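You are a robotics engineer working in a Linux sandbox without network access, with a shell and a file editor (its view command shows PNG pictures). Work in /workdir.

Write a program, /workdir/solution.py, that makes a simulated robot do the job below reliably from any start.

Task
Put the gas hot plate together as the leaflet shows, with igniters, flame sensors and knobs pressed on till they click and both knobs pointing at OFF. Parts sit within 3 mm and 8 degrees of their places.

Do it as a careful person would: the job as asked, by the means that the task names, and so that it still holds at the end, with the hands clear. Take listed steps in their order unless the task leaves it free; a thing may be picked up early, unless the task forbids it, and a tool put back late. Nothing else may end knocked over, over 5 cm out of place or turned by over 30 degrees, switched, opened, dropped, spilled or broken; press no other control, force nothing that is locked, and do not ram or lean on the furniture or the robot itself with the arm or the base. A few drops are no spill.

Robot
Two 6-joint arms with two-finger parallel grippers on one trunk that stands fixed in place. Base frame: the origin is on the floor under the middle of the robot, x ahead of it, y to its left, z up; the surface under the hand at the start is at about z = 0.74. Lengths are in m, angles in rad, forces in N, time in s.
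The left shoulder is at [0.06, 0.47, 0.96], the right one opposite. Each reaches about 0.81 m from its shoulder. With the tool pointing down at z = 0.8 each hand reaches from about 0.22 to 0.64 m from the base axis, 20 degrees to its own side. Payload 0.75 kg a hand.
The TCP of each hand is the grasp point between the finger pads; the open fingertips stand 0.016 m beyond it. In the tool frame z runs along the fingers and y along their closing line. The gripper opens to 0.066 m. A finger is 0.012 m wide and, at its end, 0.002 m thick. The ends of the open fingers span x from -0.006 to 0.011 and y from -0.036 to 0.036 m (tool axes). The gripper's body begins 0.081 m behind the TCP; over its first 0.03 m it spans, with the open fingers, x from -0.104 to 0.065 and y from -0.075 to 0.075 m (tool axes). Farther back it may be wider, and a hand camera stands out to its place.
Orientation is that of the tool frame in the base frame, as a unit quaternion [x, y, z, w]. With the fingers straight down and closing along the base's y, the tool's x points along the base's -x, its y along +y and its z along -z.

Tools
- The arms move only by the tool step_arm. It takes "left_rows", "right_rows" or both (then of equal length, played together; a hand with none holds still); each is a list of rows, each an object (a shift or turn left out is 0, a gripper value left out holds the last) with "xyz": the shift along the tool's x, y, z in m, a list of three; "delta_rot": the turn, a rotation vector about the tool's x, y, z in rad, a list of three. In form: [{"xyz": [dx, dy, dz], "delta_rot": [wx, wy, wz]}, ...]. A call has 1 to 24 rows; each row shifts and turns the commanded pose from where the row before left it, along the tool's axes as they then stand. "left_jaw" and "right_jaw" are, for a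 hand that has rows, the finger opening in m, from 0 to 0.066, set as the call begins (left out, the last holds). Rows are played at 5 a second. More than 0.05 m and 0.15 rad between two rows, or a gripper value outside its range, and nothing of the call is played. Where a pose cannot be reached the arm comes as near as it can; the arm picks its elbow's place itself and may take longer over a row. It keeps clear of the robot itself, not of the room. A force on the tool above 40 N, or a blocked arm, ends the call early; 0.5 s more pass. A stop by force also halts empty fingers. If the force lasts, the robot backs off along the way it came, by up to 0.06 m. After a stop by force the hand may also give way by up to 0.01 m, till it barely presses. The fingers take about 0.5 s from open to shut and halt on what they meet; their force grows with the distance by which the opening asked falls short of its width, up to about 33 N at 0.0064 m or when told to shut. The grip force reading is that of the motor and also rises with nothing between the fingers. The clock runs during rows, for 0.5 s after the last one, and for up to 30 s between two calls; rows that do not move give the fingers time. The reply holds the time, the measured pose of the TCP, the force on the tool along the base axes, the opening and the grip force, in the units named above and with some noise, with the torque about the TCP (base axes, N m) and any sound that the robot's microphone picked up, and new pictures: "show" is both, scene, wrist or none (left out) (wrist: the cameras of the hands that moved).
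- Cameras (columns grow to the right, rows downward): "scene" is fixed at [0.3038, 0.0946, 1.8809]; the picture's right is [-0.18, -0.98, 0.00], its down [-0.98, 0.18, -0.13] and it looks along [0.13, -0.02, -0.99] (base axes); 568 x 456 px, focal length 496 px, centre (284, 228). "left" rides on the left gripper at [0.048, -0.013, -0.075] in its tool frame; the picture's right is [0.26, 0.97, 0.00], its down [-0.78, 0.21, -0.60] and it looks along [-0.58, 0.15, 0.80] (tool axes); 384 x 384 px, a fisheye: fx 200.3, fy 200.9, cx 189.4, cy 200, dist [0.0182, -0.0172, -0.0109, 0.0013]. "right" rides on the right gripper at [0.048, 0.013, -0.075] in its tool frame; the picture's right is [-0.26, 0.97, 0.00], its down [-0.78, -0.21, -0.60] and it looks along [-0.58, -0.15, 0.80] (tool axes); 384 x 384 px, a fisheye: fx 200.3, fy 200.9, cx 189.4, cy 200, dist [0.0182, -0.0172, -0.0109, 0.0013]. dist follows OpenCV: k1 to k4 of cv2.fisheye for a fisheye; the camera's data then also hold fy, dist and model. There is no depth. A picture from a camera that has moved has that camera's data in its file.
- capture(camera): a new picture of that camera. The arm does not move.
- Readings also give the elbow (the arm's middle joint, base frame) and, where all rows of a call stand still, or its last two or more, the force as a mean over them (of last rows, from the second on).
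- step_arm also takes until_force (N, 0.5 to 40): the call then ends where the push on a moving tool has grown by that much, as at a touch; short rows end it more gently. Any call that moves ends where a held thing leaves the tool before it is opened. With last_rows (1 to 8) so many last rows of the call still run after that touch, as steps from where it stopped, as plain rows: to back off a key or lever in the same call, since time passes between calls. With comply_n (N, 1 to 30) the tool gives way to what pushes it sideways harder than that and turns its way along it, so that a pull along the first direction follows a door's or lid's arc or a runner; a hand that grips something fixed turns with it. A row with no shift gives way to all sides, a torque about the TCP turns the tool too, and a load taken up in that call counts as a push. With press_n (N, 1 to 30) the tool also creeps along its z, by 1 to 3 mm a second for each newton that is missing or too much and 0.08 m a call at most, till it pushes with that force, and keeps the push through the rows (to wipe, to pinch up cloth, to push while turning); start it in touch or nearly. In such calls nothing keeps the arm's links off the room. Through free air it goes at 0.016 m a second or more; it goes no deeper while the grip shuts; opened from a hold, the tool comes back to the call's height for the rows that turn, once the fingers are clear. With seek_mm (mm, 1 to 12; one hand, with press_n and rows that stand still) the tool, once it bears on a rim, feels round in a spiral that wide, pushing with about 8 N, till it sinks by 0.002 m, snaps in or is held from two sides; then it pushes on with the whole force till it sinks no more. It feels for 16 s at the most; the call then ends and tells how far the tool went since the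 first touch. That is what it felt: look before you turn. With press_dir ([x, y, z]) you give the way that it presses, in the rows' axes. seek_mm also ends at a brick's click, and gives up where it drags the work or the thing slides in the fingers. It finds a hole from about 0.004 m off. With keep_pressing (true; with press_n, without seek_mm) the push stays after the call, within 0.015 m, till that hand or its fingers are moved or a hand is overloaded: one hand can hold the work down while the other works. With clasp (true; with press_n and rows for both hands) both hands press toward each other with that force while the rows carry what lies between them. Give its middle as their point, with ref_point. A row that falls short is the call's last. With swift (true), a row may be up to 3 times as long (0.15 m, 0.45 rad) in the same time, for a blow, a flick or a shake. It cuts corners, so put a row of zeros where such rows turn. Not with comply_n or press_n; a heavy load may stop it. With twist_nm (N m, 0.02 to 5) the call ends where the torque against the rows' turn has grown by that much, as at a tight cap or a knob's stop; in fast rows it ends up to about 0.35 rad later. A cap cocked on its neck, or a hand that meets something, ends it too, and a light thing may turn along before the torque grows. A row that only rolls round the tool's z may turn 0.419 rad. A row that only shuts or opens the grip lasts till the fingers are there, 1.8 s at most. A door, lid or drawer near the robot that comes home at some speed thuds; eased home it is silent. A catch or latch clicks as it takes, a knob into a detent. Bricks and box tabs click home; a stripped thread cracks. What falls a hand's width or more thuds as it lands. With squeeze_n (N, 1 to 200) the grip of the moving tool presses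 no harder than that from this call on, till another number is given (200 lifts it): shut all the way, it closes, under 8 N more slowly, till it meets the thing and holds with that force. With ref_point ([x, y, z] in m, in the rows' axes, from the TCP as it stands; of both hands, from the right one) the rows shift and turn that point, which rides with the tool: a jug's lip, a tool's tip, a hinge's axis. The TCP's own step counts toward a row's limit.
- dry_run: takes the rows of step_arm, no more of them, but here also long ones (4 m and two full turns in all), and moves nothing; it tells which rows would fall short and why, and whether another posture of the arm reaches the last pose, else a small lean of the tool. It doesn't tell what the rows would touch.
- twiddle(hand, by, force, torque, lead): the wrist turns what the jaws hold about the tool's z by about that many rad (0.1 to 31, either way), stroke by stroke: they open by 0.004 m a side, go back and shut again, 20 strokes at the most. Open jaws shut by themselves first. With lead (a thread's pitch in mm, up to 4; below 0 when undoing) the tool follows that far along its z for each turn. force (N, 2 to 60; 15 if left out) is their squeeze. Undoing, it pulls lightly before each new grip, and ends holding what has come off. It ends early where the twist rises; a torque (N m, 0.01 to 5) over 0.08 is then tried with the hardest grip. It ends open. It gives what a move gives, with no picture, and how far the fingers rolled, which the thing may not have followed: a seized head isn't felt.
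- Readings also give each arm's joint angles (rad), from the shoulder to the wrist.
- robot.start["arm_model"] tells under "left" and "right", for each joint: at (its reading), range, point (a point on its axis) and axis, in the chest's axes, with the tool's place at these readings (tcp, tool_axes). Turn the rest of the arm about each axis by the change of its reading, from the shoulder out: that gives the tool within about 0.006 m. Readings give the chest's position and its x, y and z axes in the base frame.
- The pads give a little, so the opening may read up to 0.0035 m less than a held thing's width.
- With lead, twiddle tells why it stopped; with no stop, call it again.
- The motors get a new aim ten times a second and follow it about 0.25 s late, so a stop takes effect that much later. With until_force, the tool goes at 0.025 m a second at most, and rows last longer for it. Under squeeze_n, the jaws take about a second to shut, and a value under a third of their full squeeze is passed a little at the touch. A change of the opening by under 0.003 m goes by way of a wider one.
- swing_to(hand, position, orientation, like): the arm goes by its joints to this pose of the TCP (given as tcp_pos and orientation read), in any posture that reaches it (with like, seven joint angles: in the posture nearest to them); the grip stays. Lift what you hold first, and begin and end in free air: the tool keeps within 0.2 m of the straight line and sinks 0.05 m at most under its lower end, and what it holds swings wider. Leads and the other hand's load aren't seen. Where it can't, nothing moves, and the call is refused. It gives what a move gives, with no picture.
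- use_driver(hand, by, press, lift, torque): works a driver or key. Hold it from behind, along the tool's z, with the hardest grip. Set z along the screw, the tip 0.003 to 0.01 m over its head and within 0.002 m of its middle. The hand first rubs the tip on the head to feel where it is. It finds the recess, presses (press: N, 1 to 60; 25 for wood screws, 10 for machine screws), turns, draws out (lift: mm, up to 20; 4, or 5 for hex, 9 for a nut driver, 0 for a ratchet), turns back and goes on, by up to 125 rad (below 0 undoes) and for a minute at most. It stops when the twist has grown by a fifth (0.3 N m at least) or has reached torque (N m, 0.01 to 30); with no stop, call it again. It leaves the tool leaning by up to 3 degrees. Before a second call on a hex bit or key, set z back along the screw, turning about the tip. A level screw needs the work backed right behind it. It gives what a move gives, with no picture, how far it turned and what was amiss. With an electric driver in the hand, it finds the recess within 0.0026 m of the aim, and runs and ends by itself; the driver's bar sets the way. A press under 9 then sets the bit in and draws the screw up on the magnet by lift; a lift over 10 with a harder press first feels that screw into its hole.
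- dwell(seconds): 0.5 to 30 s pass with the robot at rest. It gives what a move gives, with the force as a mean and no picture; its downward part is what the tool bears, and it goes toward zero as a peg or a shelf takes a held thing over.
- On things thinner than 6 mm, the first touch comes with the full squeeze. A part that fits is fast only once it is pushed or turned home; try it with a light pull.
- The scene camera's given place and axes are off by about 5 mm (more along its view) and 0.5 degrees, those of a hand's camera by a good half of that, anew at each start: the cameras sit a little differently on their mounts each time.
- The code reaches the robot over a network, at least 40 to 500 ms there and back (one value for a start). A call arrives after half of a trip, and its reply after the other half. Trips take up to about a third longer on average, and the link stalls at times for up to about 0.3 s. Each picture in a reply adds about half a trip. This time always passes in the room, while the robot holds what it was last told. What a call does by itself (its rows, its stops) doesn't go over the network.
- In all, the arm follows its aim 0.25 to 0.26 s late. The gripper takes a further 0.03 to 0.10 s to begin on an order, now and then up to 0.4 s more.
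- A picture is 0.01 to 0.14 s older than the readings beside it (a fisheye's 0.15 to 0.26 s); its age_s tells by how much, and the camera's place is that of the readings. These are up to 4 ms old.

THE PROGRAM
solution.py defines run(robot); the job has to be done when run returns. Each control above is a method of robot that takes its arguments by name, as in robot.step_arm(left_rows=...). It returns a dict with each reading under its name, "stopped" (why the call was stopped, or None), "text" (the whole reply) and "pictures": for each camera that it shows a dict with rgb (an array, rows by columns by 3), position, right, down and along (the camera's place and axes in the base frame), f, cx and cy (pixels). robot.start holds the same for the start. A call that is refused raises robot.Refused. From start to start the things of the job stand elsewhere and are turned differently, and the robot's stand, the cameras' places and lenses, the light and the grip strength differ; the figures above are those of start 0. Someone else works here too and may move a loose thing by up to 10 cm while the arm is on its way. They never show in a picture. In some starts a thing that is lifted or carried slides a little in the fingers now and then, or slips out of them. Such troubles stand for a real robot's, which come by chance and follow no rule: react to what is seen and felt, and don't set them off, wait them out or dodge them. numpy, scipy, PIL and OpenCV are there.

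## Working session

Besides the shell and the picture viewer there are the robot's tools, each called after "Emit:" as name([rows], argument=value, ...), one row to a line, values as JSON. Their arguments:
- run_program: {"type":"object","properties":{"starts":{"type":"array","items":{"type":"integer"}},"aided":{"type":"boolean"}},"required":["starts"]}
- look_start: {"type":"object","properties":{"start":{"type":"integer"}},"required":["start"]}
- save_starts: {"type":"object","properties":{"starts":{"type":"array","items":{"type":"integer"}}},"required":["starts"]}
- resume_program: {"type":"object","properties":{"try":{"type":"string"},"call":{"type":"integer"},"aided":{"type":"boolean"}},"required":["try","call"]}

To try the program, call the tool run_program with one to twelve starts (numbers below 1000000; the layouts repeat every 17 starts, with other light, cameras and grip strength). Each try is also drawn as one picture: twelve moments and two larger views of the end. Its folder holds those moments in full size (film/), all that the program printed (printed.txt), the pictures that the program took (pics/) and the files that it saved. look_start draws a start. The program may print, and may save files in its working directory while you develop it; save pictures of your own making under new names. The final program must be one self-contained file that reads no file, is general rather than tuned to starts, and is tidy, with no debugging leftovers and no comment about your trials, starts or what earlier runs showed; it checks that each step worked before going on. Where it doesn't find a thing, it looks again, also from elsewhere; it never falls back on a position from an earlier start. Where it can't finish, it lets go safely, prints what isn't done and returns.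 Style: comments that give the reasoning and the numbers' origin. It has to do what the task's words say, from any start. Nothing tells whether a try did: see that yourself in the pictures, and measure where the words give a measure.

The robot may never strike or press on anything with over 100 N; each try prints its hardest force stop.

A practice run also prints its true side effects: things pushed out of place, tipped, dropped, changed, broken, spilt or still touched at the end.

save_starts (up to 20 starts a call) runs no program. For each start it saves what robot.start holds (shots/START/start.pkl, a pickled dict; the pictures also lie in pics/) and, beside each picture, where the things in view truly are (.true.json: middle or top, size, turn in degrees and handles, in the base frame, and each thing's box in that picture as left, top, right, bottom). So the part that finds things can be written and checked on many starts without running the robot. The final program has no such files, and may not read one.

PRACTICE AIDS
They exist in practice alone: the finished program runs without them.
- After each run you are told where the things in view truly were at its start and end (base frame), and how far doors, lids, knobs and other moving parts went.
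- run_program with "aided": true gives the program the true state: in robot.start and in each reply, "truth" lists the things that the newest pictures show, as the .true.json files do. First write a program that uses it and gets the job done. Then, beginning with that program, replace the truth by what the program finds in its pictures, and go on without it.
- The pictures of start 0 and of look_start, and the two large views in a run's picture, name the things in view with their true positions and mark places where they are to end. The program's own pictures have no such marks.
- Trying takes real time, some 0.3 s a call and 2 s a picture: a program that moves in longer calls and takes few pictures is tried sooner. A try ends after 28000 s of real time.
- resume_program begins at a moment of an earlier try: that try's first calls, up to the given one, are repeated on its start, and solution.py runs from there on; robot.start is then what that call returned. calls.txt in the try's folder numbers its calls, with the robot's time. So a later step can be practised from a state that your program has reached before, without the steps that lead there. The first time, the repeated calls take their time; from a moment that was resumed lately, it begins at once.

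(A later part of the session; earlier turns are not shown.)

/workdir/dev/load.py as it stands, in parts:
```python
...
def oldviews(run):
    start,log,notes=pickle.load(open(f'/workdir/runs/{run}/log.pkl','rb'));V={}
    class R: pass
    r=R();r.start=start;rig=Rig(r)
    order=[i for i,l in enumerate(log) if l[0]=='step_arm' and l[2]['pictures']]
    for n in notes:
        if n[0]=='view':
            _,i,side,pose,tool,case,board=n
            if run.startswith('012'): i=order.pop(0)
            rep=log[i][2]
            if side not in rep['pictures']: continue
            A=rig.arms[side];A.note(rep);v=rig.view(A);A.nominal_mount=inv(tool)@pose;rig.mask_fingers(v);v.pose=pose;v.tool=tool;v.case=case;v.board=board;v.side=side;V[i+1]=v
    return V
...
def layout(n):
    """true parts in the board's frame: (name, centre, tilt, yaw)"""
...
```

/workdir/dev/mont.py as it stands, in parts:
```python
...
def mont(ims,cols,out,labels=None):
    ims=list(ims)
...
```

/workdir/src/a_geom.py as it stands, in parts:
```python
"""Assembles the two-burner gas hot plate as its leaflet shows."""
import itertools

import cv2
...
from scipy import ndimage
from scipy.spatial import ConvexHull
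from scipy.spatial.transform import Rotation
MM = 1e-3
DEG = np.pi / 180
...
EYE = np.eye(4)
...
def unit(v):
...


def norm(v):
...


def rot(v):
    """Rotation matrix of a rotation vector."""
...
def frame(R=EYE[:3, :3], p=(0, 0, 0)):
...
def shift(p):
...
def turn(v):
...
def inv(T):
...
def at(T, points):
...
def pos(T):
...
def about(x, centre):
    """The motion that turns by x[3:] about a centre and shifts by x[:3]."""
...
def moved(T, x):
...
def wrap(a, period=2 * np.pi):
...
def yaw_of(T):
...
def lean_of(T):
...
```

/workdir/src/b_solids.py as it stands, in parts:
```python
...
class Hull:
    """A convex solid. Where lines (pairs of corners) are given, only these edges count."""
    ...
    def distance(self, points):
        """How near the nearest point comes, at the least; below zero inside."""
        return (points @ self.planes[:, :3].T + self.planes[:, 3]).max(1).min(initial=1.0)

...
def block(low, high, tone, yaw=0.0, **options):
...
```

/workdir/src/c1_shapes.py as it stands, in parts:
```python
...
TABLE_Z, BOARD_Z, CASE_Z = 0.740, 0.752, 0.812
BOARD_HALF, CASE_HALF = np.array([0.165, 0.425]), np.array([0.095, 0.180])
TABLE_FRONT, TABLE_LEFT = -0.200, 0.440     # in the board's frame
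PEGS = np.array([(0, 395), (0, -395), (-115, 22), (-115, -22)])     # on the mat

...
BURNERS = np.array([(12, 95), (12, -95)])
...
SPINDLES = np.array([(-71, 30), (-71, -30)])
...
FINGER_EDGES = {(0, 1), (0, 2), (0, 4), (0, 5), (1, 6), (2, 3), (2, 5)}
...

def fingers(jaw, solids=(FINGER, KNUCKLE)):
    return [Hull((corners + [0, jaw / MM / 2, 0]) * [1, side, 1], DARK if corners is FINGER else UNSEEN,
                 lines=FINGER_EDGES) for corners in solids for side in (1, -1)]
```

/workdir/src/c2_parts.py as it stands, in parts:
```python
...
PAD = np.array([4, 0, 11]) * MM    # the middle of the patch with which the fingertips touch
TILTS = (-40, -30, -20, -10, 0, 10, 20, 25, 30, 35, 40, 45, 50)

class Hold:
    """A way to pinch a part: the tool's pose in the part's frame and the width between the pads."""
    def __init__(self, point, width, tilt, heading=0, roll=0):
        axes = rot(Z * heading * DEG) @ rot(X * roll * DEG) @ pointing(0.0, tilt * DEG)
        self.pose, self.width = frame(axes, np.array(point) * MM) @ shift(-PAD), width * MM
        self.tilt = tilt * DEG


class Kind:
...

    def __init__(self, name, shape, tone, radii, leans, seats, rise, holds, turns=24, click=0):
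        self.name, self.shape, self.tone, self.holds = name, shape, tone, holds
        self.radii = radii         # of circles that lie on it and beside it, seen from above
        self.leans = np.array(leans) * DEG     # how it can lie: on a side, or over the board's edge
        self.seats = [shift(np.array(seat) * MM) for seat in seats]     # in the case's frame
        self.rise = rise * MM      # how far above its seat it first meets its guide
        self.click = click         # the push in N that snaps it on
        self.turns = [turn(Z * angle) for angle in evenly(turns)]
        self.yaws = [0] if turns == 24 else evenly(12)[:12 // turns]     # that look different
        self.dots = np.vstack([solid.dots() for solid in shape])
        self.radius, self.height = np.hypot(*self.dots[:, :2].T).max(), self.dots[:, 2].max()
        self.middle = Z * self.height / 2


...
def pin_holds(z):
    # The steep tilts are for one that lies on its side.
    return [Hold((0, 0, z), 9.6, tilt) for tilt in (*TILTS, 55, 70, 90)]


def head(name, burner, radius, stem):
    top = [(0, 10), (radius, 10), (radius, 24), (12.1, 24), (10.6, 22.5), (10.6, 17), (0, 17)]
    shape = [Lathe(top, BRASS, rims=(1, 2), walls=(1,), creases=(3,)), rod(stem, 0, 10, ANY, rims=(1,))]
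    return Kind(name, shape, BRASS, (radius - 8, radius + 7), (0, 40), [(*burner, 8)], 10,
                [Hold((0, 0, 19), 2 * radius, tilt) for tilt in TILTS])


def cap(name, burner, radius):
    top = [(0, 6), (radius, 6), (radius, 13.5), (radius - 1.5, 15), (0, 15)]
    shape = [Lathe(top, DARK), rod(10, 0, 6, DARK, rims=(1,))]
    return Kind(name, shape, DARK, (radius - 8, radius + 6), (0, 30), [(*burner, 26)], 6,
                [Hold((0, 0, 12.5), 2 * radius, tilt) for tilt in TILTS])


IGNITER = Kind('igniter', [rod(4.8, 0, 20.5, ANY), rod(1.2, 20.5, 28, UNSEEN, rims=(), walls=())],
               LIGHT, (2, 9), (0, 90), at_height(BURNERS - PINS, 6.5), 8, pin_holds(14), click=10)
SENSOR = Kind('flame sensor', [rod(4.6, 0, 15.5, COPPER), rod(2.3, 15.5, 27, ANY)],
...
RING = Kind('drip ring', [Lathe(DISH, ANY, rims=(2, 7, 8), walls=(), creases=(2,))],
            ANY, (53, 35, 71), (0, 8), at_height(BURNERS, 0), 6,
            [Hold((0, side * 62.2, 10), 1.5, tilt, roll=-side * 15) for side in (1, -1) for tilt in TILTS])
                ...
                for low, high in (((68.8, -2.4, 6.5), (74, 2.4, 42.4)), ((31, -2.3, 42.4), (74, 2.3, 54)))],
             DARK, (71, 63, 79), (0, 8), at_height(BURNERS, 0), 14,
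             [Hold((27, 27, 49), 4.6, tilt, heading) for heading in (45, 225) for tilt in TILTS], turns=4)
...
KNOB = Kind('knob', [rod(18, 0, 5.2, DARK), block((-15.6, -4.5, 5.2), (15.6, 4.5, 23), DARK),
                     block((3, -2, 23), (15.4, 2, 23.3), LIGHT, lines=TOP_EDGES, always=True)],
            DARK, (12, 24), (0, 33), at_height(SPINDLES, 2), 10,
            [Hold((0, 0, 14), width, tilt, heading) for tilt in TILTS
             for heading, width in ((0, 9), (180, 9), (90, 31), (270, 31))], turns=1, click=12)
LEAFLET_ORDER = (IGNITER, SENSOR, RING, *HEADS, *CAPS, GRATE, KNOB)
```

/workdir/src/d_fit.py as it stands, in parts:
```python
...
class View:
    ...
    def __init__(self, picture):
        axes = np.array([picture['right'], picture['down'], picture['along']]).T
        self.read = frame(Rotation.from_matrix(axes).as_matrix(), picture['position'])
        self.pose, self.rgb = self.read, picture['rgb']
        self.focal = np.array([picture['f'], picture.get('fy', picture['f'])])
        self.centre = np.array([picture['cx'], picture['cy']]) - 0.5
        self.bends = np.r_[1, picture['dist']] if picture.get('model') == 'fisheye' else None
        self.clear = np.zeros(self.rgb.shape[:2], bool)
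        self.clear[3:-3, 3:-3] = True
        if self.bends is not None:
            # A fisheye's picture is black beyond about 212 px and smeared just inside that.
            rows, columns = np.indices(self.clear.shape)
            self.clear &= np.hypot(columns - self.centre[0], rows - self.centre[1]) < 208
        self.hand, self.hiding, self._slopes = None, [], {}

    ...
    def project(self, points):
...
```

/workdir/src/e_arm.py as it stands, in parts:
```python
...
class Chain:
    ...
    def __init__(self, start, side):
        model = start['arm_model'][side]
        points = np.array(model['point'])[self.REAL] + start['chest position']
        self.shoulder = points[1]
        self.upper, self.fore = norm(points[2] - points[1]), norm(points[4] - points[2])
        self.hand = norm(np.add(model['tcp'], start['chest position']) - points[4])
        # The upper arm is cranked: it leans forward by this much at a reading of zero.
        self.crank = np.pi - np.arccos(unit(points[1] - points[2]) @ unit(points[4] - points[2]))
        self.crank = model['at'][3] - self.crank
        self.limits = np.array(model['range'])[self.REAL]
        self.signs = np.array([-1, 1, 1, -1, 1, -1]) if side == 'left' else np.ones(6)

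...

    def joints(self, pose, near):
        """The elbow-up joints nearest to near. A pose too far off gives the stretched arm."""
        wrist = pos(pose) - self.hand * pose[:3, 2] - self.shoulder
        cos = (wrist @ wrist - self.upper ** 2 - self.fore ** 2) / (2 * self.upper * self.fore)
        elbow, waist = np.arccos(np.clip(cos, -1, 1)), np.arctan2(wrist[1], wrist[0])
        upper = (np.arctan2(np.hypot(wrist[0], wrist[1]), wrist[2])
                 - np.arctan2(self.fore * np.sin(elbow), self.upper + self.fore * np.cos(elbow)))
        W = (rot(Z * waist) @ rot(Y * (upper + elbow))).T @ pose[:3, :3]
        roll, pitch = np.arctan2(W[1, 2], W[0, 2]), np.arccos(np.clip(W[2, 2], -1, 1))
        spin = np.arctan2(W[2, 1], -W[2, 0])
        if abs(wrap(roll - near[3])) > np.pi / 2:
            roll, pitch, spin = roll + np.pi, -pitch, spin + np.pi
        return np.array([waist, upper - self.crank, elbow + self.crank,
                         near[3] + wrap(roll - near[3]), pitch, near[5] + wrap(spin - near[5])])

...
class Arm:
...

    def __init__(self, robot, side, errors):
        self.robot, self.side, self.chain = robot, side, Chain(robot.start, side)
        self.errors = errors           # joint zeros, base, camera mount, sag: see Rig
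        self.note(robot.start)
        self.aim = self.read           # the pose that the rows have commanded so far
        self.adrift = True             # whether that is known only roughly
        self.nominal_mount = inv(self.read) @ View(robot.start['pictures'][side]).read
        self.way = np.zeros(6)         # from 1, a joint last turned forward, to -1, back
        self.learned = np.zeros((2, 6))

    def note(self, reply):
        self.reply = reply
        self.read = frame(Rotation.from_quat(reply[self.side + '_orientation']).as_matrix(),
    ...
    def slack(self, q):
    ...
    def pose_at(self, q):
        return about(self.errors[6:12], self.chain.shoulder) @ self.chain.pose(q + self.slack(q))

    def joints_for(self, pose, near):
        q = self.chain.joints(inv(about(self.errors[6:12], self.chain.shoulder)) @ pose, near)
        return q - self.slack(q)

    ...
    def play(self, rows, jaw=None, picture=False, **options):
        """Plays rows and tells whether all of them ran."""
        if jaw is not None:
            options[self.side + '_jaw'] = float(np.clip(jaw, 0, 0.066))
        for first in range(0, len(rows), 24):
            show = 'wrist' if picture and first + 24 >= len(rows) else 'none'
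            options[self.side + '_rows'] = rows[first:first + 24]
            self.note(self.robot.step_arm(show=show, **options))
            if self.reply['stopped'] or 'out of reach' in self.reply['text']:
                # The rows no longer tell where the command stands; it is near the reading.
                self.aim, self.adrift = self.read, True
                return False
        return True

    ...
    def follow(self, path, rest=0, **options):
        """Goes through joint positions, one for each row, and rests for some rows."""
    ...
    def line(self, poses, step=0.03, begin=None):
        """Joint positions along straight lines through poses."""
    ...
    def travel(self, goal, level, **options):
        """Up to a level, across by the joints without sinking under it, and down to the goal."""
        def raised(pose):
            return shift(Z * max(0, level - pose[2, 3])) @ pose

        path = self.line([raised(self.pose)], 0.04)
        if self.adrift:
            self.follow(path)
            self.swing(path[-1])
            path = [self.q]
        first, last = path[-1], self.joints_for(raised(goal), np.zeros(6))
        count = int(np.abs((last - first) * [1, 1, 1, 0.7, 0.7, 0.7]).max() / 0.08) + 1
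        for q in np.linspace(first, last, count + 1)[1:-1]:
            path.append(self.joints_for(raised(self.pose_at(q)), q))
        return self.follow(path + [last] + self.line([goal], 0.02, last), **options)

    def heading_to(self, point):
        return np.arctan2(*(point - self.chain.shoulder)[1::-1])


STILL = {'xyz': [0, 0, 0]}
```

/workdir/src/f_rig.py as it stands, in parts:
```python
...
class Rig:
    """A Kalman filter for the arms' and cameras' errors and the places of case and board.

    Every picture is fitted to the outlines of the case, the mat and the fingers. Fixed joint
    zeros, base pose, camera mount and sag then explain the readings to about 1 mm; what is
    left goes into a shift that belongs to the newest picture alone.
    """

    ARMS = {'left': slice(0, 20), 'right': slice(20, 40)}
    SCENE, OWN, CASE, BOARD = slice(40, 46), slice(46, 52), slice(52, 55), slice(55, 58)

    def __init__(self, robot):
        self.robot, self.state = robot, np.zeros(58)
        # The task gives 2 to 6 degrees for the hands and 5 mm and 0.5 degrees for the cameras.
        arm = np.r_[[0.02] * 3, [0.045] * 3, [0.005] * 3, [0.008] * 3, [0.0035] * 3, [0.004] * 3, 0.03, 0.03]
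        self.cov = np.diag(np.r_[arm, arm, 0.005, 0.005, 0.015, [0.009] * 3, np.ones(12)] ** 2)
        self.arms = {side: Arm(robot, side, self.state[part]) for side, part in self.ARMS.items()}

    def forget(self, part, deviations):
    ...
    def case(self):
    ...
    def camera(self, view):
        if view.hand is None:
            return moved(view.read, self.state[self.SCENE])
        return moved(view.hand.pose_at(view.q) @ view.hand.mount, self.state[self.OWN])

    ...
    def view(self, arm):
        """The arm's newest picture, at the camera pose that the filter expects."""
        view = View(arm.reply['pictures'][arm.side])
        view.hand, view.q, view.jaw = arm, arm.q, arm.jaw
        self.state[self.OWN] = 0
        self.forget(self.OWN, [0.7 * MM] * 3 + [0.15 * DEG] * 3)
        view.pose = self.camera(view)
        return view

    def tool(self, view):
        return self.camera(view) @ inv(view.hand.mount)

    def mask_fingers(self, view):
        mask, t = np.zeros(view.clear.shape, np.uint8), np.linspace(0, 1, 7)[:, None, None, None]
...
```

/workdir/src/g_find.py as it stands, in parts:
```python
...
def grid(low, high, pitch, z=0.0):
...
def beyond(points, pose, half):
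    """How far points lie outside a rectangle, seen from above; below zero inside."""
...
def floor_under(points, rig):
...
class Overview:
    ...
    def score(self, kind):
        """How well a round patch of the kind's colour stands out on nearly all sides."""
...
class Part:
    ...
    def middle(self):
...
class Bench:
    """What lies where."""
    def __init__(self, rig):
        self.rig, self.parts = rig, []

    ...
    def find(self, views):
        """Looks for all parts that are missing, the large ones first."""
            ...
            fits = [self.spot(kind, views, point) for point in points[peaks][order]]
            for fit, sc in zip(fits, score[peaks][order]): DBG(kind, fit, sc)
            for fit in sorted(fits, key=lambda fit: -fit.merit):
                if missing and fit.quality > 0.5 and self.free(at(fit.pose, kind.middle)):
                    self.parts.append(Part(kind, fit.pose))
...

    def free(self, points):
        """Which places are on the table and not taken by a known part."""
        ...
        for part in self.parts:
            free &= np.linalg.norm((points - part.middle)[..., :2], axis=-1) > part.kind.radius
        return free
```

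```bash
cd /workdir && python3 - <<'EOF'
def sub(f,*pairs):
    s=open(f).read()
    for a,b in pairs:
        assert a in s,(f,a)
        s=s.replace(a,b)
    open(f,'w').write(s)
sub('src/a_geom.py',('import itertools\n','import copy\nimport functools\nimport itertools\n'))
sub('src/b_solids.py',('''        return (points @ self.planes[:, :3].T + self.planes[:, 3]).max(1).min(initial=1.0)''',
'''        return (self.planes[:, :3] @ points.T + self.planes[:, 3:]).max(0).min(initial=1.0)'''))
sub('src/c1_shapes.py',('''def fingers(jaw, solids=(FINGER, KNUCKLE)):
    return [Hull((corners + [0, jaw / MM / 2, 0]) * [1, side, 1], DARK if corners is FINGER else UNSEEN,
                 lines=FINGER_EDGES) for corners in solids for side in (1, -1)]''',
'''# The gripper's body as the task gives it, and a box round either hand's camera.
BODY = [block((-104, -75, -140), (65, 75, -81), UNSEEN), block((32, -34, -81), (65, 34, -63), UNSEEN)]


@functools.lru_cache(64)
def fingers(jaw):
    """The two wedges, then the two knuckles."""
    return [Hull((corners + [0, jaw / MM / 2, 0]) * [1, side, 1], tone, lines=FINGER_EDGES)
            for corners, tone in ((FINGER, DARK), (KNUCKLE, UNSEEN)) for side in (1, -1)]


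# What the hand must miss besides the parts: in the case's, the board's and the base frame.
# The leaflet stands somewhere behind the case and leans back; its solid covers all such places.
CASE_BULK = [block((-95, -180, -60), (95, 180, 0), UNSEEN)]
BOARD_BULK = [block((-165, -425, -50), (165, 425, 0), UNSEEN),
              Hull([(x, y, z) for y in (-300, 300) for x, z in ((220, -12), (285, 260), (400, 260), (400, -12))], UNSEEN)]
ROOM_BULK = [block((-500, -1500, 0), (1500, 1500, 740), UNSEEN), block((-100, -610, 0), (180, 610, 835), UNSEEN),
             block((-20, 390, 0), (140, 550, 1000), UNSEEN), block((-20, -550, 0), (140, -390, 1000), UNSEEN)]'''))
sub('src/c2_parts.py',('''        self.tilt = tilt * DEG
''','''        self.jaw = min(self.width + 16 * MM, JAW_OPEN)
        # The camera sees best, and a press twists the part least, at a slight forward tilt.
        self.cost = ((tilt - 15) / 30) ** 2
'''),('''TILTS = (''','''JAW_OPEN = 0.066
TILTS = ('''),
('''    # The steep tilts are for one that lies on its side.
    return [Hold((0, 0, z), 9.6, tilt) for tilt in (*TILTS, 55, 70, 90)]''',
'''    """The second lot is for one on its side: the tips reach just 3.4 mm past its axis."""
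    steep = np.array([-70, -60, -50, -45, -40, 45, 50, 55, 60, 70, 90])
    backs = np.sign(steep) * (4.2 * np.abs(np.sin(steep * DEG)) + 4.9 * np.cos(steep * DEG) - 3.4)
    return ([Hold((0, 0, z), 9.6, tilt) for tilt in TILTS]
            + [Hold((-back, 0, z), 9.6, tilt) for back, tilt in zip(backs, steep)])'''),
('''        self.rise = rise * MM      # how far above its seat it first meets its guide''','''        self.rises = np.array(rises) * MM      # heights over its seat at which it meets guides'''),
('seats, rise, holds','seats, rises, holds'),('8)], 10,','8)], [10],'),('26)], 6,','26)], [6],'),('6.5), 8,','6.5), [8],'),('(BURNERS, 0), 6,','(BURNERS, 0), [35, 6],'),
('(BURNERS, 0), 14,','(BURNERS, 0), [14],'),('(SPINDLES, 2), 10,','(SPINDLES, 2), [10],'),
('''        self.yaws = [0] if turns == 24 else''','''        self.round = turns == 24
        self.yaws = [0] if self.round else'''))
sub('src/d_fit.py',('''        self.hand, self.hiding, self._slopes = None, [], {}''','''        self.lens, self.hand, self._slopes = self.clear.copy(), None, {}'''))
sub('src/e_arm.py',
('''        self.learned = np.zeros((2, 6))
''','''        self.learned = np.zeros((2, 6))
        self.seen_at = self.q          # the joints at the last picture
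        self.load = self.grip = None   # the part that it holds, and its pose in the tool's frame
'''),
('''# joint zeros, base, camera mount, sag: see Rig''','''# joint zeros, base, camera mount, sag, the rest: see Rig'''),
('''        return about(self.errors[6:12], self.chain.shoulder) @ self.chain.pose(q + self.slack(q))
''','''        pose = about(self.errors[6:12], self.chain.shoulder) @ self.chain.pose(q + self.slack(q))
        return moved(pose, self.errors[20:])
'''),
('''        q = self.chain.joints(inv(about(self.errors[6:12], self.chain.shoulder)) @ pose, near)
''','''        pose = inv(about(self.errors[6:12], self.chain.shoulder)) @ moved(pose, -self.errors[20:])
        q = self.chain.joints(pose, near)
'''),
('''    def __init__(self, robot, side, errors):''','''    STIFFNESS = np.array([43, 265, 227, 10, 37, 10])    # N m per rad, from pushes on the table

    def __init__(self, robot, side, errors):'''),
('''            self.note(self.robot.step_arm(show=show, **options))
''','''            self.note(self.robot.step_arm(show=show, **options))
            self.clicked |= any(sound in self.reply.get('heard', '') for sound in ('snap', 'click'))
'''),
('''        self.seen_at = self.q ''','''        self.clicked = False
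        self.seen_at = self.q '''),
('''        """Up to a level, across by the joints without sinking under it, and down to the goal."""
        def raised(pose):
            return shift(Z * max(0, level - pose[2, 3])) @ pose
''','''        """Up, across by the joints and down to the goal; hand and load pass above the level."""
        dots = np.vstack([solid.corners for solid in fingers(JAW_OPEN) + BODY])
        if self.load:
            dots = np.vstack([dots, at(self.grip, self.load.kind.dots)])

        def raised(pose):
            return shift(Z * max(0, level - at(pose, dots)[:, 2].min())) @ pose
'''),
('''    def heading_to(''','''    def ease(self, goal, picture=False):
        """A short, slow move. Friction can leave it a millimetre short, so it tries again."""
        for _ in range(3):
            if not self.follow(self.line([goal], 0.008), rest=2):
                return False
            if norm(pos(goal) - pos(self.pose)) < 0.7 * MM:
                break
        return not picture or self.play([STILL], picture=True)

    def press(self, goal, force):
        """Sinks to the goal, aims so far beyond it that the soft joints push with the force,
        and takes the push back, so that the hand stays put when it lets go."""
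        path = self.line([goal], 0.003)
        here = self.chain.pose(path[-1])
        levers = [(pos(here) - pos(self.chain.pose(path[-1] + 1e-6 * joint)))[2] / 1e-6 for joint in np.eye(6)]
        forces = [*np.arange(2, force, 2), force, force, force]
        self.follow(path + [path[-1] + newtons * np.array(levers) / self.STIFFNESS for newtons in forces])
        self.way = -self.way
        return self.follow([self.q] * 3, picture=True)

    def heading_to('''),
("np.clip(jaw, 0, 0.066)","np.clip(jaw, 0, JAW_OPEN)"))
sub('src/f_rig.py',
('''left goes into a shift that belongs to the newest picture alone.''','''left goes into a shift of the hand that fades as the arm moves on.'''),
('''slice(0, 20), 'right': slice(20, 40)}
    SCENE, OWN, CASE, BOARD = slice(40, 46), slice(46, 52), slice(52, 55), slice(55, 58)''','''slice(0, 26), 'right': slice(26, 52)}
    SCENE, CASE, BOARD = slice(52, 58), slice(58, 61), slice(61, 64)
    REST = np.array([0.8 * MM] * 3 + [0.17 * DEG] * 3)'''),
('np.zeros(58)','np.zeros(64)'),
('''[0.004] * 3, 0.03, 0.03]''','''[0.004] * 3,
                    0.03, 0.03, self.REST]'''),
('np.ones(12)','np.ones(6)'),
('''        return moved(view.hand.pose_at(view.q) @ view.hand.mount, self.state[self.OWN])''','''        return view.hand.pose_at(view.q) @ view.hand.mount'''),
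('''        self.state[self.OWN] = 0
        self.forget(self.OWN, [0.7 * MM] * 3 + [0.15 * DEG] * 3)
        view.pose = self.camera(view)
''','''        rest = slice(self.ARMS[arm.side].stop - 6, self.ARMS[arm.side].stop)
        kept, arm.seen_at = 0.9 * np.exp(-norm(arm.q - arm.seen_at) / 0.8), arm.q
        self.state[rest] *= kept
        self.cov[rest] *= kept
        self.cov[:, rest] *= kept
        self.cov[rest, rest] += np.diag(self.REST ** 2) * (1 - kept ** 2)
        view.pose = self.camera(view)
'''),
('''    def tool(self, view):
        return self.camera(view) @ inv(view.hand.mount)

''',''))
sub('src/g_find.py',("            for fit, sc in zip(fits, score[peaks][order]): DBG(kind, fit, sc)\n",""),
('''            for fit in sorted(fits, key=lambda fit: -fit.merit):
                if missing and fit.quality > 0.5 and self.free(at(fit.pose, kind.middle)):''',
'''            # From afar a pin has little outline, so its colour has to count too.
            for fit, _ in sorted(zip(fits, score[peaks][order]), key=lambda pair: -pair[0].merit - 100 * pair[1]):
                if missing and fit.quality > 0.25 and self.free(at(fit.pose, kind.middle)):'''))
EOF
cat > src/h_plan.py <<'EOF'


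# ---------------------------------------------------------------- planning

def way_out(tool):
    """Upward, as far as the open fingers allow: square to their closing line."""
    return unit(Z - tool[:3, 1] * tool[2, 1])


def squared_up(kind, pose):
    """A round part's frame may be turned at will; this one makes its y level, if it leans."""
    if not kind.round:
        return pose
    ahead = pose[:3, :3].T @ (-Z if lean_of(pose) > 10 * DEG else X)
    return pose @ turn(Z * np.arctan2(ahead[1], ahead[0]))


class Planner:
    """Chooses arm, hold and place for moving one part. Costs are infinite for what can't be."""

    # The joints' ends with a margin, an elbow that stays bent and a wrist that never lines up
    # with the forearm: there the rows would swing the arm round.
    LOW = np.array([-1.8, -1.2, 0.55, -1.55, 0.27, -2.92])
    HIGH = np.array([1.8, 1.18, 2.65, 1.55, 2.08, 2.92])

    def __init__(self, bench, part):
        self.bench, self.part, self.rig = bench, part, bench.rig
        self.dots = np.vstack([at(self.rig.case, CASE_DOTS)]
                              + [at(other.pose, other.kind.dots) for other in bench.parts if other is not part])

    def strain(self, arm, tool):
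        cost = 0.0
        for rise in (0, max(0.05, 0.92 - tool[2, 3])):
            q = arm.joints_for(shift(Z * rise) @ tool, np.zeros(6))
            room = np.minimum(q - self.LOW, self.HIGH - q)
            if room.min() < 0:
                return np.inf
            cost += ((1 - room / 0.3).clip(0) ** 2).sum() + 0.15 * q[3] ** 2 + 0.05 * q[5] ** 2
        return cost

    def gaps(self, tool, jaw, dots):
        """How near the wedges, and the rest of the hand, come to anything."""
        solids, local = fingers(jaw) + BODY, at(inv(tool), dots)
        for group, own in zip((solids[:2], solids[2:]), hand_dots(jaw)):
            near = local[((local > own.min(0) - 0.02) & (local < own.max(0) + 0.02)).all(1)]
            gap = min(solid.distance(near) for solid in group)
            for bulk, pose in ((CASE_BULK, self.rig.case), (BOARD_BULK, self.rig.board), (ROOM_BULK, EYE)):
                placed = at(inv(pose) @ tool, own)
                gap = min(gap, *(solid.distance(placed) for solid in bulk))
            yield gap

    def crowding(self, tool, jaw, pose):
        """The cost of the open hand at a part with this pose, and on its way out."""
        dots = np.vstack([self.dots, at(pose, self.part.kind.dots)])
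        dots = dots[np.linalg.norm(dots - pos(tool), axis=1) < 0.2]
        worst = 0.0
        for out in (0, 0.012, 0.03):
            tips, rest = self.gaps(shift(way_out(tool) * out) @ tool, jaw, dots)
            if tips < 0.5 * MM or rest < 2 * MM:
                return np.inf
            worst = max(worst, 3 * max(0, 1 - tips / 0.005) ** 2 + 4 * max(0, 1 - rest / 0.018) ** 2)
        return worst

    def reach(self, arm, hold, jaw, pose, bound=np.inf):
        """Cost and tool pose for the best of the part's turns; hold is the tool in its frame."""
        tools = [pose @ each @ hold for each in self.part.kind.turns]
        best = np.inf, None
        for strain, tool in sorted(((self.strain(arm, tool), tool) for tool in tools), key=lambda pair: pair[0]):
            if strain >= min(best[0], bound):
                break
            # With the closing line level, the fingers meet the part together.
            cost = strain + self.crowding(tool, jaw, pose) + 3 * tool[2, 1] ** 2
            if cost < best[0]:
                best = cost, tool
        return best

    def move(self, begin, end, arms):
        """The cheapest way from one pose of the part to another: (cost, arm, hold, tool)."""
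        best = np.inf, None, None, None
        for arm, hold in itertools.product(arms, sorted(self.part.kind.holds, key=lambda hold: hold.cost)):
            cost = hold.cost + self.bench.mishaps.count((arm, hold))
            for pose in (end, squared_up(self.part.kind, begin)):
                if cost < best[0]:
                    more, tool = self.reach(arm, hold.pose, hold.jaw, pose, best[0] - cost)
                    cost += more
            if cost < best[0]:
                best = cost, arm, hold, tool
        return best

    def spots(self, arm):
        """Free places on the mat, first those where the arm can take the part with any tilt."""
        kind, rig = self.part.kind, self.rig
        points = at(rig.board, grid(-BOARD_HALF, BOARD_HALF, 0.015).reshape(-1, 3))
        room = np.min([-beyond(points, rig.board, BOARD_HALF) - 0.01, beyond(points, rig.case, CASE_HALF) - 0.01]
                      + [np.hypot(*(points - at(rig.board, [*peg * MM, 0]))[:, :2].T) + 0.005 for peg in PEGS]
                      + [np.hypot(*(points - other.middle)[:, :2].T) - other.kind.radius
                         for other in self.bench.parts if other is not self.part], 0) - kind.radius
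        cost = (np.abs(np.hypot(*(points - arm.chain.shoulder)[:, :2].T) - 0.52) / 0.04
                + np.hypot(*(points - self.part.middle)[:, :2].T) / 0.1 - np.minimum(room, 0.025) / 0.01)
        cost[room < 0.006] = np.inf
        while np.isfinite(cost.min()):
            point = points[cost.argmin()]
            cost[np.linalg.norm(points - point, axis=1) < 0.035] = np.inf
            yield frame(rot(Z * (0 if kind.round else yaw_of(rig.case))), point)

    def route(self, seat):
        """The first move toward a seat, and where it ends: None for the seat, else a spot."""
        target = self.rig.case @ seat
        arms = sorted(self.rig.arms.values(), key=lambda arm: norm(pos(target) - arm.chain.shoulder))
        best = *self.move(self.part.pose, target, arms), None
        if best[0] > DETOUR:
            for spot in itertools.islice(self.spots(arms[0]), 12):
                first = self.move(self.part.pose, spot, arms)
                if first[0] + DETOUR / 2 < best[0]:
                    cost = first[0] + self.move(spot, target, arms)[0] + DETOUR / 2
                    if cost < best[0]:
                        return cost, *first[1:], spot
        return best


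DETOUR = 8      # beyond this cost, setting the part down for a new hold is worth a thought
CASE_DOTS = np.vstack([solid.dots() for solid in CASE])


@functools.lru_cache(16)
def hand_dots(jaw):
    solids = fingers(jaw) + BODY
    return [np.vstack([solid.dots() for solid in group]) for group in (solids[:2], solids[2:])]
EOF
sed -i 's/self.rig, self.parts = rig, \[\]/self.rig, self.parts = rig, []\n        self.mishaps = []    # the arms and holds that have failed with the present part/' src/g_find.py
cat > tmp/t.py <<'EOF'
exec(open('/workdir/dev/load.py').read())
class R: pass
def sim(n):
    r=R();r.start=pickle.load(open(f'shots/{n}/start.pkl','rb'));rig=Rig(r);L,b=layout(n);rig.state[rig.BOARD]=[*b[:2],0];rig.state[rig.CASE]=[b[0]+.055,b[1],0]
    B=Bench(rig);K={k.name:k for k in LEAFLET_ORDER}
    for name,c,t,y in L:
        k=K[name];d=-X if c[0]<-.16 else Y*np.sign(c[1]);ax=rot(np.cross(Z,d)*t*DEG)@rot(Z*(y+90*(k is KNOB))*DEG)
        B.parts.append(Part(k,frame(ax,at(rig.board,c))@shift(-k.middle)))
    out=[];t0=time.time()
    for k in LEAFLET_ORDER:
        for seat in k.seats:
            c=[p for p in B.parts if p.kind is k and p.seat is None]
            if not c: continue
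            p=max(c,key=lambda p:p.middle[1]*np.sign(seat[1,3]));s=k.name.replace('large ','L').replace('small ','s').replace('flame ','').replace('drip ','')[:5]
            for _ in range(3):
                cost,arm,hold,tool,spot=Planner(B,p).route(seat)
                if arm is None: s+=' FAIL';break
                tl=np.arctan2(hold.pose[:2,2]@unit(hold.pose[:2,1]@[[0,-1],[1,0]]),-hold.pose[2,2])/DEG
                s+=f' {arm.side[0]}{tl:.0f}:{cost:.1f}'
                if spot is None: break
                p.pose=spot
            p.pose=rig.case@seat;p.seat=seat;out.append(s)
    print(n,round(time.time()-t0),' | '.join(out),flush=True)
for n in map(int,sys.argv[1:]): sim(n)
EOF
export OMP_NUM_THREADS=1; (timeout 550 python3 tmp/t.py 0 1 2 3 4 5 6 7 8 > tmp/o1 2>&1 & timeout 550 python3 tmp/t.py 9 10 11 12 13 14 15 16 > tmp/o2 2>&1; wait); cat tmp/o1 tmp/o2
```

```text
0 3 ignit l20:0.1 | ignit r20:0.2 | senso l25:0.7 | senso r30:0.9 | ring l0:1.5 | ring r0:1.2 | Lhead l20:0.3 | shead r35:1.3 | Lcap l20:0.0 | scap r25:0.1 | grate l10:0.1 | grate r20:0.2 | knob l25:3.9 | knob r20:2.8
1 17 ignit l25:0.3 | ignit r-60:9.4 | senso l35:1.6 | senso r25:0.6 | ring l0:1.6 | ring r0:1.5 | Lhead l30:0.7 | shead r40:1.8 | Lcap l40:1.4 | scap r20:0.0 | grate l20:0.0 | grate r10:0.0 | knob l10:6.7 r25:2.0 | knob r10:1.6
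2 3 ignit l20:0.2 | ignit r10:0.1 | senso l25:0.6 | senso r10:0.1 | ring l0:1.5 | ring r0:1.5 | Lhead l20:0.2 | shead r10:0.1 | Lcap l30:0.6 | scap r10:0.0 | grate l10:0.0 | grate r20:0.2 | knob l20:1.6 | knob r10:1.6
3 4 ignit l10:0.0 | ignit r10:0.1 | senso l20:0.3 | senso r20:0.5 | ring l0:1.5 | ring r0:1.5 | Lhead l10:0.1 | shead r20:0.3 | Lcap l20:0.1 | scap r40:1.4 | grate l10:0.0 | grate r10:0.1 | knob l10:1.5 | knob r0:5.4 r20:0.8
4 5 ignit l10:0.1 | ignit r20:0.3 | senso r20:4.4 l20:0.1 | ring l0:1.5 | ring r0:1.5 | Lhead l10:0.0 | shead r20:0.4 | Lcap l20:0.1 | scap r20:0.1 | grate l10:0.0 | grate r10:0.0 | knob l10:1.2 | knob r10:2.7
5 2 ignit l10:0.1 | ignit r30:0.4 | senso l20:0.3 | ring l0:1.3 | ring r0:1.3 | Lhead l10:0.2 | shead r30:0.9 | Lcap l20:0.0 | scap r30:0.5 | grate l10:0.1 | grate r20:0.1 | knob l10:1.0 | knob r45:4.9
6 5 ignit l10:0.0 | ignit r30:0.4 | senso l45:2.9 | senso r40:2.6 | ring l0:1.5 | ring r0:1.6 | Lhead l30:0.8 | shead r30:0.7 | Lcap l20:0.1 | scap l45:1.9 | grate l10:0.1 | grate r20:0.2 | knob l10:1.1 | knob r-20:9.2 l20:1.1
7 17 ignit l10:0.4 | ignit FAIL | senso l20:0.4 | senso r20:0.3 | ring l0:1.5 | ring r0:1.5 | Lhead l10:0.0 | shead r20:0.2 | Lcap l20:0.1 | scap l45:1.7 | grate l10:0.0 | grate r10:0.0 | knob l10:1.4 | knob r10:1.2
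8 18 ignit FAIL | ignit r20:0.7 | senso l10:0.1 | senso r30:0.9 | ring l0:1.5 | ring r0:1.5 | Lhead l10:0.1 | shead r20:0.3 | Lcap l20:0.1 | scap l40:1.1 | grate l10:0.1 | grate r20:0.1 | knob l0:1.7 | knob r30:2.9
9 4 ignit l25:0.2 | ring l0:1.2 | ring r0:1.5 | Lhead l30:0.6 | shead r20:0.1 | Lcap r30:7.0 l30:0.6 | scap r20:0.0 | grate l20:0.1 | grate r10:0.2 | knob l40:3.4 | knob r10:1.3
10 14 ignit l-60:10.6 | ignit r20:0.2 | senso l25:0.7 | senso r30:1.0 | ring l0:1.5 | ring r0:1.5 | Lhead l20:0.2 | shead r25:0.5 | Lcap l20:0.2 | scap r25:0.1 | grate l20:0.0 | grate r20:0.0 | knob l20:1.4 | knob r-40:6.7
11 5 ignit l20:0.2 | ignit r10:0.1 | senso l25:0.6 | senso r10:0.3 | ring l0:1.5 | ring r0:1.5 | Lhead l20:0.3 | shead r10:0.1 | Lcap r40:1.7 | scap r20:0.1 | grate l10:0.1 | grate r10:0.1 | knob l10:5.6 r20:1.0 | knob r0:1.5
12 4 ignit l20:0.2 | ignit r20:0.2 | senso l10:0.1 | senso r30:1.0 | ring l0:1.5 | ring r0:1.5 | Lhead l10:0.2 | shead r20:0.3 | Lcap l10:0.0 | scap r35:0.7 | grate l10:0.1 | grate r20:0.1 | knob l0:1.9 | knob r25:2.8
13 3 ignit l25:0.4 | ignit r30:0.5 | senso l40:1.7 | senso r40:3.0 | ring l0:1.6 | ring r0:1.8 | Lhead l30:0.7 | shead r35:1.0 | Lcap l30:0.5 | scap r35:0.7 | grate l20:0.2 | grate r25:0.3 | knob l-20:10.2 l25:3.0 | knob r35:4.1
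14 6 ignit l20:0.1 | ignit r10:0.5 | senso l20:0.3 | senso r20:0.4 | ring l0:1.5 | ring r0:1.5 | Lhead l10:0.1 | shead r10:0.3 | Lcap l20:0.1 | scap r20:0.0 | grate l10:0.1 | grate r10:0.1 | knob FAIL | knob r-30:5.6
15 4 ignit l10:0.0 | ignit r10:0.1 | senso l20:0.4 | senso r20:1.7 | ring l0:1.5 | ring r0:1.5 | Lhead l10:0.0 | shead r10:0.3 | Lcap l20:0.0 | scap r20:0.1 | grate l10:0.1 | grate r10:0.0 | knob l0:1.6 | knob r-10:5.9 r20:0.8
16 3 ignit l20:0.2 | ignit r10:0.0 | senso l35:1.6 | senso r25:0.5 | ring l0:1.6 | ring r0:1.5 | Lhead l35:0.9 | shead r20:0.3 | Lcap l35:0.7 | scap r25:0.6 | grate l20:0.1 | grate r10:0.1 | knob l40:3.4 | knob r-10:1.8
```

```bash
cd /workdir && sed -i 's/A.nominal_mount=inv(tool)@pose;/A.nominal_mount=inv(tool)@pose;v.lens=v.clear.copy();/' dev/load.py && cat > tmp/t.py <<'EOF'
exec(open('/workdir/dev/load.py').read())
start,log,notes=pickle.load(open('runs/011_start4/log.pkl','rb'));V=oldviews('011_start4')
print([(k,v.side[0]) for k,v in V.items()])
ims=[]
ks=sorted(V)
for k in ks:
    v=V[k];oth=[V[j] for j in ks if j<k and V[j].side!=v.side]
    if oth and oth[-1].tool[2,3]>.96 and v.tool[2,3]>.9:
        T=oth[-1].tool;v.clear=v.lens;B=[block((-104,-75,-111),(65,75,-81),DARK,always=True)]
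        im=cv2.resize((255*(v.rgb[:,:,::-1]/255.)**.55).astype(np.uint8),None,fx=1.3,fy=1.3,interpolation=cv2.INTER_CUBIC)
        for u in v.project(at(T,B[0].dots())): cv2.circle(im,tuple(np.rint(u*1.3).astype(int)),1,(0,0,255),-1)
        ims.append(np.ascontiguousarray(im[::-1,::-1]))
mont(ims[:6],3,'tmp/a.png')
EOF
python3 tmp/t.py
```

```text
[(6, 'r'), (12, 'l'), (13, 'l'), (14, 'l'), (16, 'l'), (17, 'l'), (19, 'l'), (21, 'l'), (23, 'l'), (25, 'l'), (27, 'l'), (28, 'l'), (29, 'l'), (31, 'l'), (32, 'l'), (33, 'l'), (34, 'l'), (36, 'r'), (37, 'r'), (38, 'r'), (42, 'l'), (43, 'l'), (45, 'l'), (46, 'l'), (47, 'l'), (49, 'l'), (50, 'l'), (51, 'l'), (53, 'l'), (54, 'l'), (55, 'l'), (56, 'l'), (58, 'r'), (59, 'r'), (60, 'r'), (64, 'l'), (65, 'l'), (67, 'l'), (68, 'l'), (70, 'l'), (71, 'l'), (73, 'r'), (75, 'r'), (76, 'r'), (77, 'r'), (78, 'r'), (80, 'l'), (81, 'l'), (82, 'l')]
```

View /workdir/tmp/a.png

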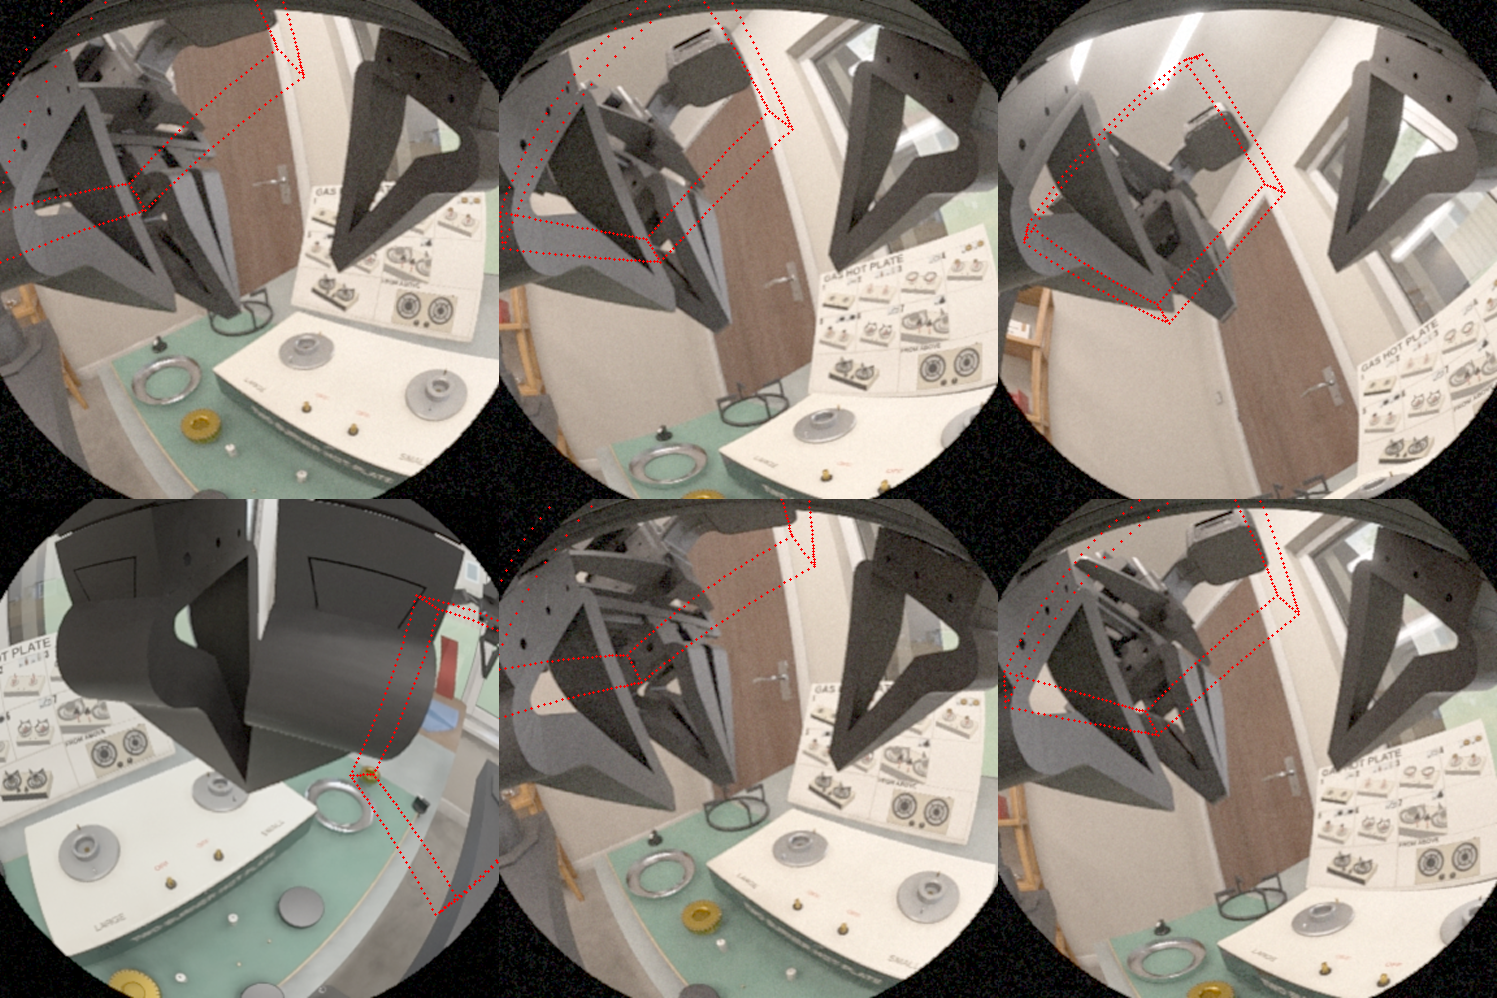

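```bash
cd /workdir && cat > dev/sub.py <<'EOF'
def sub(f,*pairs):
    f='/workdir/src/'+f if '/' not in f else f
    s=open(f).read()
    for a,b in pairs:
        assert a in s,(f,a)
        s=s.replace(a,b)
    open(f,'w').write(s)
def cut(f,a,b,new):
    """replace from a up to (not including) b; b=None: to the end"""
    f='/workdir/src/'+f if '/' not in f else f
    s=open(f).read();i=s.index(a);j=len(s) if b is None else s.index(b,i)
    open(f,'w').write(s[:i]+new+s[j:])
EOF
python3 - <<'EOF'
exec(open('/workdir/dev/sub.py').read())
cut('c1_shapes.py',"# The gripper's body as","\n\n\n@functools",'''# The gripper's body is a cross within the task's figures: the rail, a stalk and the camera.
BODY = [block((-40, -75, -140), (40, 75, -81), UNSEEN), block((-104, -26, -125), (-40, 26, -81), UNSEEN),
        block((32, -32, -111), (65, 32, -63), UNSEEN)]''')
sub('e_arm.py',('''    def joints(self, pose, near):
        """The elbow-up joints nearest to near. A pose too far off gives the stretched arm."""''','''    def joints(self, pose, near=None):
        """The elbow-up joints nearest to near, else those with the wrist pitched forward.
        A pose too far off gives the stretched arm."""'''),
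('''        if abs(wrap(roll - near[3])) > np.pi / 2:''','''        if near is None:
            near = np.zeros(6)
        elif abs(wrap(roll - near[3])) > np.pi / 2:'''),
('def joints_for(self, pose, near):','def joints_for(self, pose, near=None):'),('raised(goal), np.zeros(6))','raised(goal))'))
sub('h_plan.py',('@ tool, np.zeros(6))','@ tool)'),('-1.55, 0.27','-2.3, 0.27'),('1.55, 2.08','2.3, 2.08'))
cut('h_plan.py','    def reach(','\n\nDETOUR','''    def reach(self, arm, hold, jaw, pose, bound=np.inf):
        """Cost and tool pose for the best of the part's turns; hold is the tool in its frame."""
        tools = [pose @ each @ hold for each in self.part.kind.turns]
        # With the closing line level, the fingers meet the part together.
        strains = [self.strain(arm, tool) + 3 * tool[2, 1] ** 2 for tool in tools]
        best = np.inf, None
        for i in np.argsort(strains):
            if strains[i] >= min(best[0], bound):
                break
            cost = strains[i] + self.crowding(tools[i], jaw, pose)
            if cost < best[0]:
                best = cost, tools[i]
        return best

    def grasps(self, pose):
        """All ways to take the part at a pose, the cheapest first."""
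        pose, grasps = squared_up(self.part.kind, pose), []
        for arm, hold in itertools.product(self.rig.arms.values(), self.part.kind.holds):
            cost, tool = self.reach(arm, hold.pose, hold.jaw, pose)
            if tool is not None:
                grasps.append(Move(cost + hold.cost + self.bench.mishaps.count((arm, hold)), arm, hold, tool))
        return sorted(grasps, key=lambda grasp: grasp.cost)

    def move(self, grasps, end, bound=np.inf):
        """The best of the grasps with which the part can be set down at a pose."""
        best = Move(bound)
        for grasp in grasps:
            if grasp.cost < best.cost:
                cost = self.reach(grasp.arm, grasp.hold.pose, grasp.hold.jaw, end, best.cost - grasp.cost)[0]
                if grasp.cost + cost < best.cost:
                    best = grasp._replace(cost=grasp.cost + cost)
        return best

    def spots(self, arm):
        """Free, flat places, first those where the arm can take the part with any tilt."""
        kind, rig = self.part.kind, self.rig
        points = at(rig.board, grid(-BOARD_HALF, BOARD_HALF, 0.01).reshape(-1, 3))
        points[:, 2] = floor_under(points, rig)
        standing = np.vstack([self.dots[self.dots[:, 2] > CASE_Z], self.dots[len(CASE_DOTS):],
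                              at(rig.board, np.c_[PEGS, 0 * PEGS[:, 0]] * MM)])
        room = np.min([-beyond(points, rig.board, BOARD_HALF) - 0.01, np.abs(beyond(points, rig.case, CASE_HALF)),
                       KDTree(standing[:, :2]).query(points[:, :2])[0]], 0) - kind.radius
        cost = (np.abs(np.hypot(*(points - arm.chain.shoulder)[:, :2].T) - 0.52) / 0.04
                + np.hypot(*(points - self.part.middle)[:, :2].T) / 0.1 - np.minimum(room, 0.025) / 0.01)
        cost[(room < 0.008) | ~self.bench.free(points, self.part)] = np.inf
        while np.isfinite(cost.min()):
            point = points[cost.argmin()]
            cost[np.linalg.norm(points - point, axis=1) < 0.025] = np.inf
            yield frame(rot(Z * yaw_of(rig.case)), point)

    def route(self, seat):
        """The next move toward a seat: straight there, or to a spot for a better hold."""
        target, grasps = self.rig.case @ seat, self.grasps(self.part.pose)
        best = self.move(grasps, target)
        if best.cost > DETOUR and grasps:
            arm = min(self.rig.arms.values(), key=lambda arm: norm(pos(target) - arm.chain.shoulder))
            firsts = [self.move(grasps[:8], spot, best.cost - DETOUR / 2)._replace(spot=spot)
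                      for spot in itertools.islice(self.spots(arm), 80)]
            # Setting down costs half a detour; spots further down the list cost a little more.
            for _, first in sorted(enumerate(firsts), key=lambda pair: pair[1].cost + 0.05 * pair[0])[:4]:
                if first.arm:
                    cost = first.cost + DETOUR / 2 + self.move(self.grasps(first.spot), target).cost
                    if cost < best.cost:
                        best = first._replace(cost=cost)
        return best


Move = collections.namedtuple('Move', 'cost arm hold tool spot', defaults=[None] * 4)''')
sub('h_plan.py',('\n\nDETOUR','\nDETOUR'))
sub('a_geom.py',('import copy','import collections\nimport copy'),('import ConvexHull','import ConvexHull, KDTree'))
sub('g_find.py',('def free(self, points):','def free(self, points, but=None):'),('''            free &= np.linalg.norm(''','''            if part is not but:
                free &= np.linalg.norm('''))
sub('c1_shapes.py',("np.array([(0, 395)","np.array([(0, 395)"))
sub('h_plan.py',("CASE_DOTS = np.vstack([solid.dots() for solid in CASE])","CASE_DOTS = np.vstack([solid.dots() for solid in CASE[2:] + CASE_BULK])"),("self.dots[:, 2] > CASE_Z]","self.dots[:, 2] > CASE_Z + MM]"))
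EOF
sed -i "s/s+=f' {arm.side\[0\]}{tl:.0f}:{cost:.1f}'/s+=f' {arm.side[0]}{tl:.0f}:{cost:.1f}'+('' if spot is None else str(np.rint(at(inv(rig.board),pos(spot))*1e3).astype(int)));big=max(big,cost)/; s/for _ in range(3):/big=0\n            for _ in range(3):/; s/out.append(s)/out+=[s]*int(big>3 or 'FAIL' in s)/" tmp/t.py; cp tmp/t.py dev/plansim.py
export OMP_NUM_THREADS=1; (timeout 550 python3 tmp/t.py 0 1 2 3 4 5 6 7 8 > tmp/o1 2>&1 & timeout 550 python3 tmp/t.py 9 10 11 12 13 14 15 16 > tmp/o2 2>&1; wait); cat tmp/o1 tmp/o2
```

```text
[(6, 'r'), (12, 'l'), (13, 'l'), (14, 'l'), (16, 'l'), (17, 'l'), (19, 'l'), (21, 'l'), (23, 'l'), (25, 'l'), (27, 'l'), (28, 'l'), (29, 'l'), (31, 'l'), (32, 'l'), (33, 'l'), (34, 'l'), (36, 'r'), (37, 'r'), (38, 'r'), (42, 'l'), (43, 'l'), (45, 'l'), (46, 'l'), (47, 'l'), (49, 'l'), (50, 'l'), (51, 'l'), (53, 'l'), (54, 'l'), (55, 'l'), (56, 'l'), (58, 'r'), (59, 'r'), (60, 'r'), (64, 'l'), (65, 'l'), (67, 'l'), (68, 'l'), (70, 'l'), (71, 'l'), (73, 'r'), (75, 'r'), (76, 'r'), (77, 'r'), (78, 'r'), (80, 'l'), (81, 'l'), (82, 'l')]
[(6, 'r'), (12, 'l'), (13, 'l'), (14, 'l'), (16, 'l'), (17, 'l'), (19, 'l'), (21, 'l'), (23, 'l'), (25, 'l'), (27, 'l'), (28, 'l'), (29, 'l'), (31, 'l'), (32, 'l'), (33, 'l'), (34, 'l'), (36, 'r'), (37, 'r'), (38, 'r'), (42, 'l'), (43, 'l'), (45, 'l'), (46, 'l'), (47, 'l'), (49, 'l'), (50, 'l'), (51, 'l'), (53, 'l'), (54, 'l'), (55, 'l'), (56, 'l'), (58, 'r'), (59, 'r'), (60, 'r'), (64, 'l'), (65, 'l'), (67, 'l'), (68, 'l'), (70, 'l'), (71, 'l'), (73, 'r'), (75, 'r'), (76, 'r'), (77, 'r'), (78, 'r'), (80, 'l'), (81, 'l'), (82, 'l')]
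```

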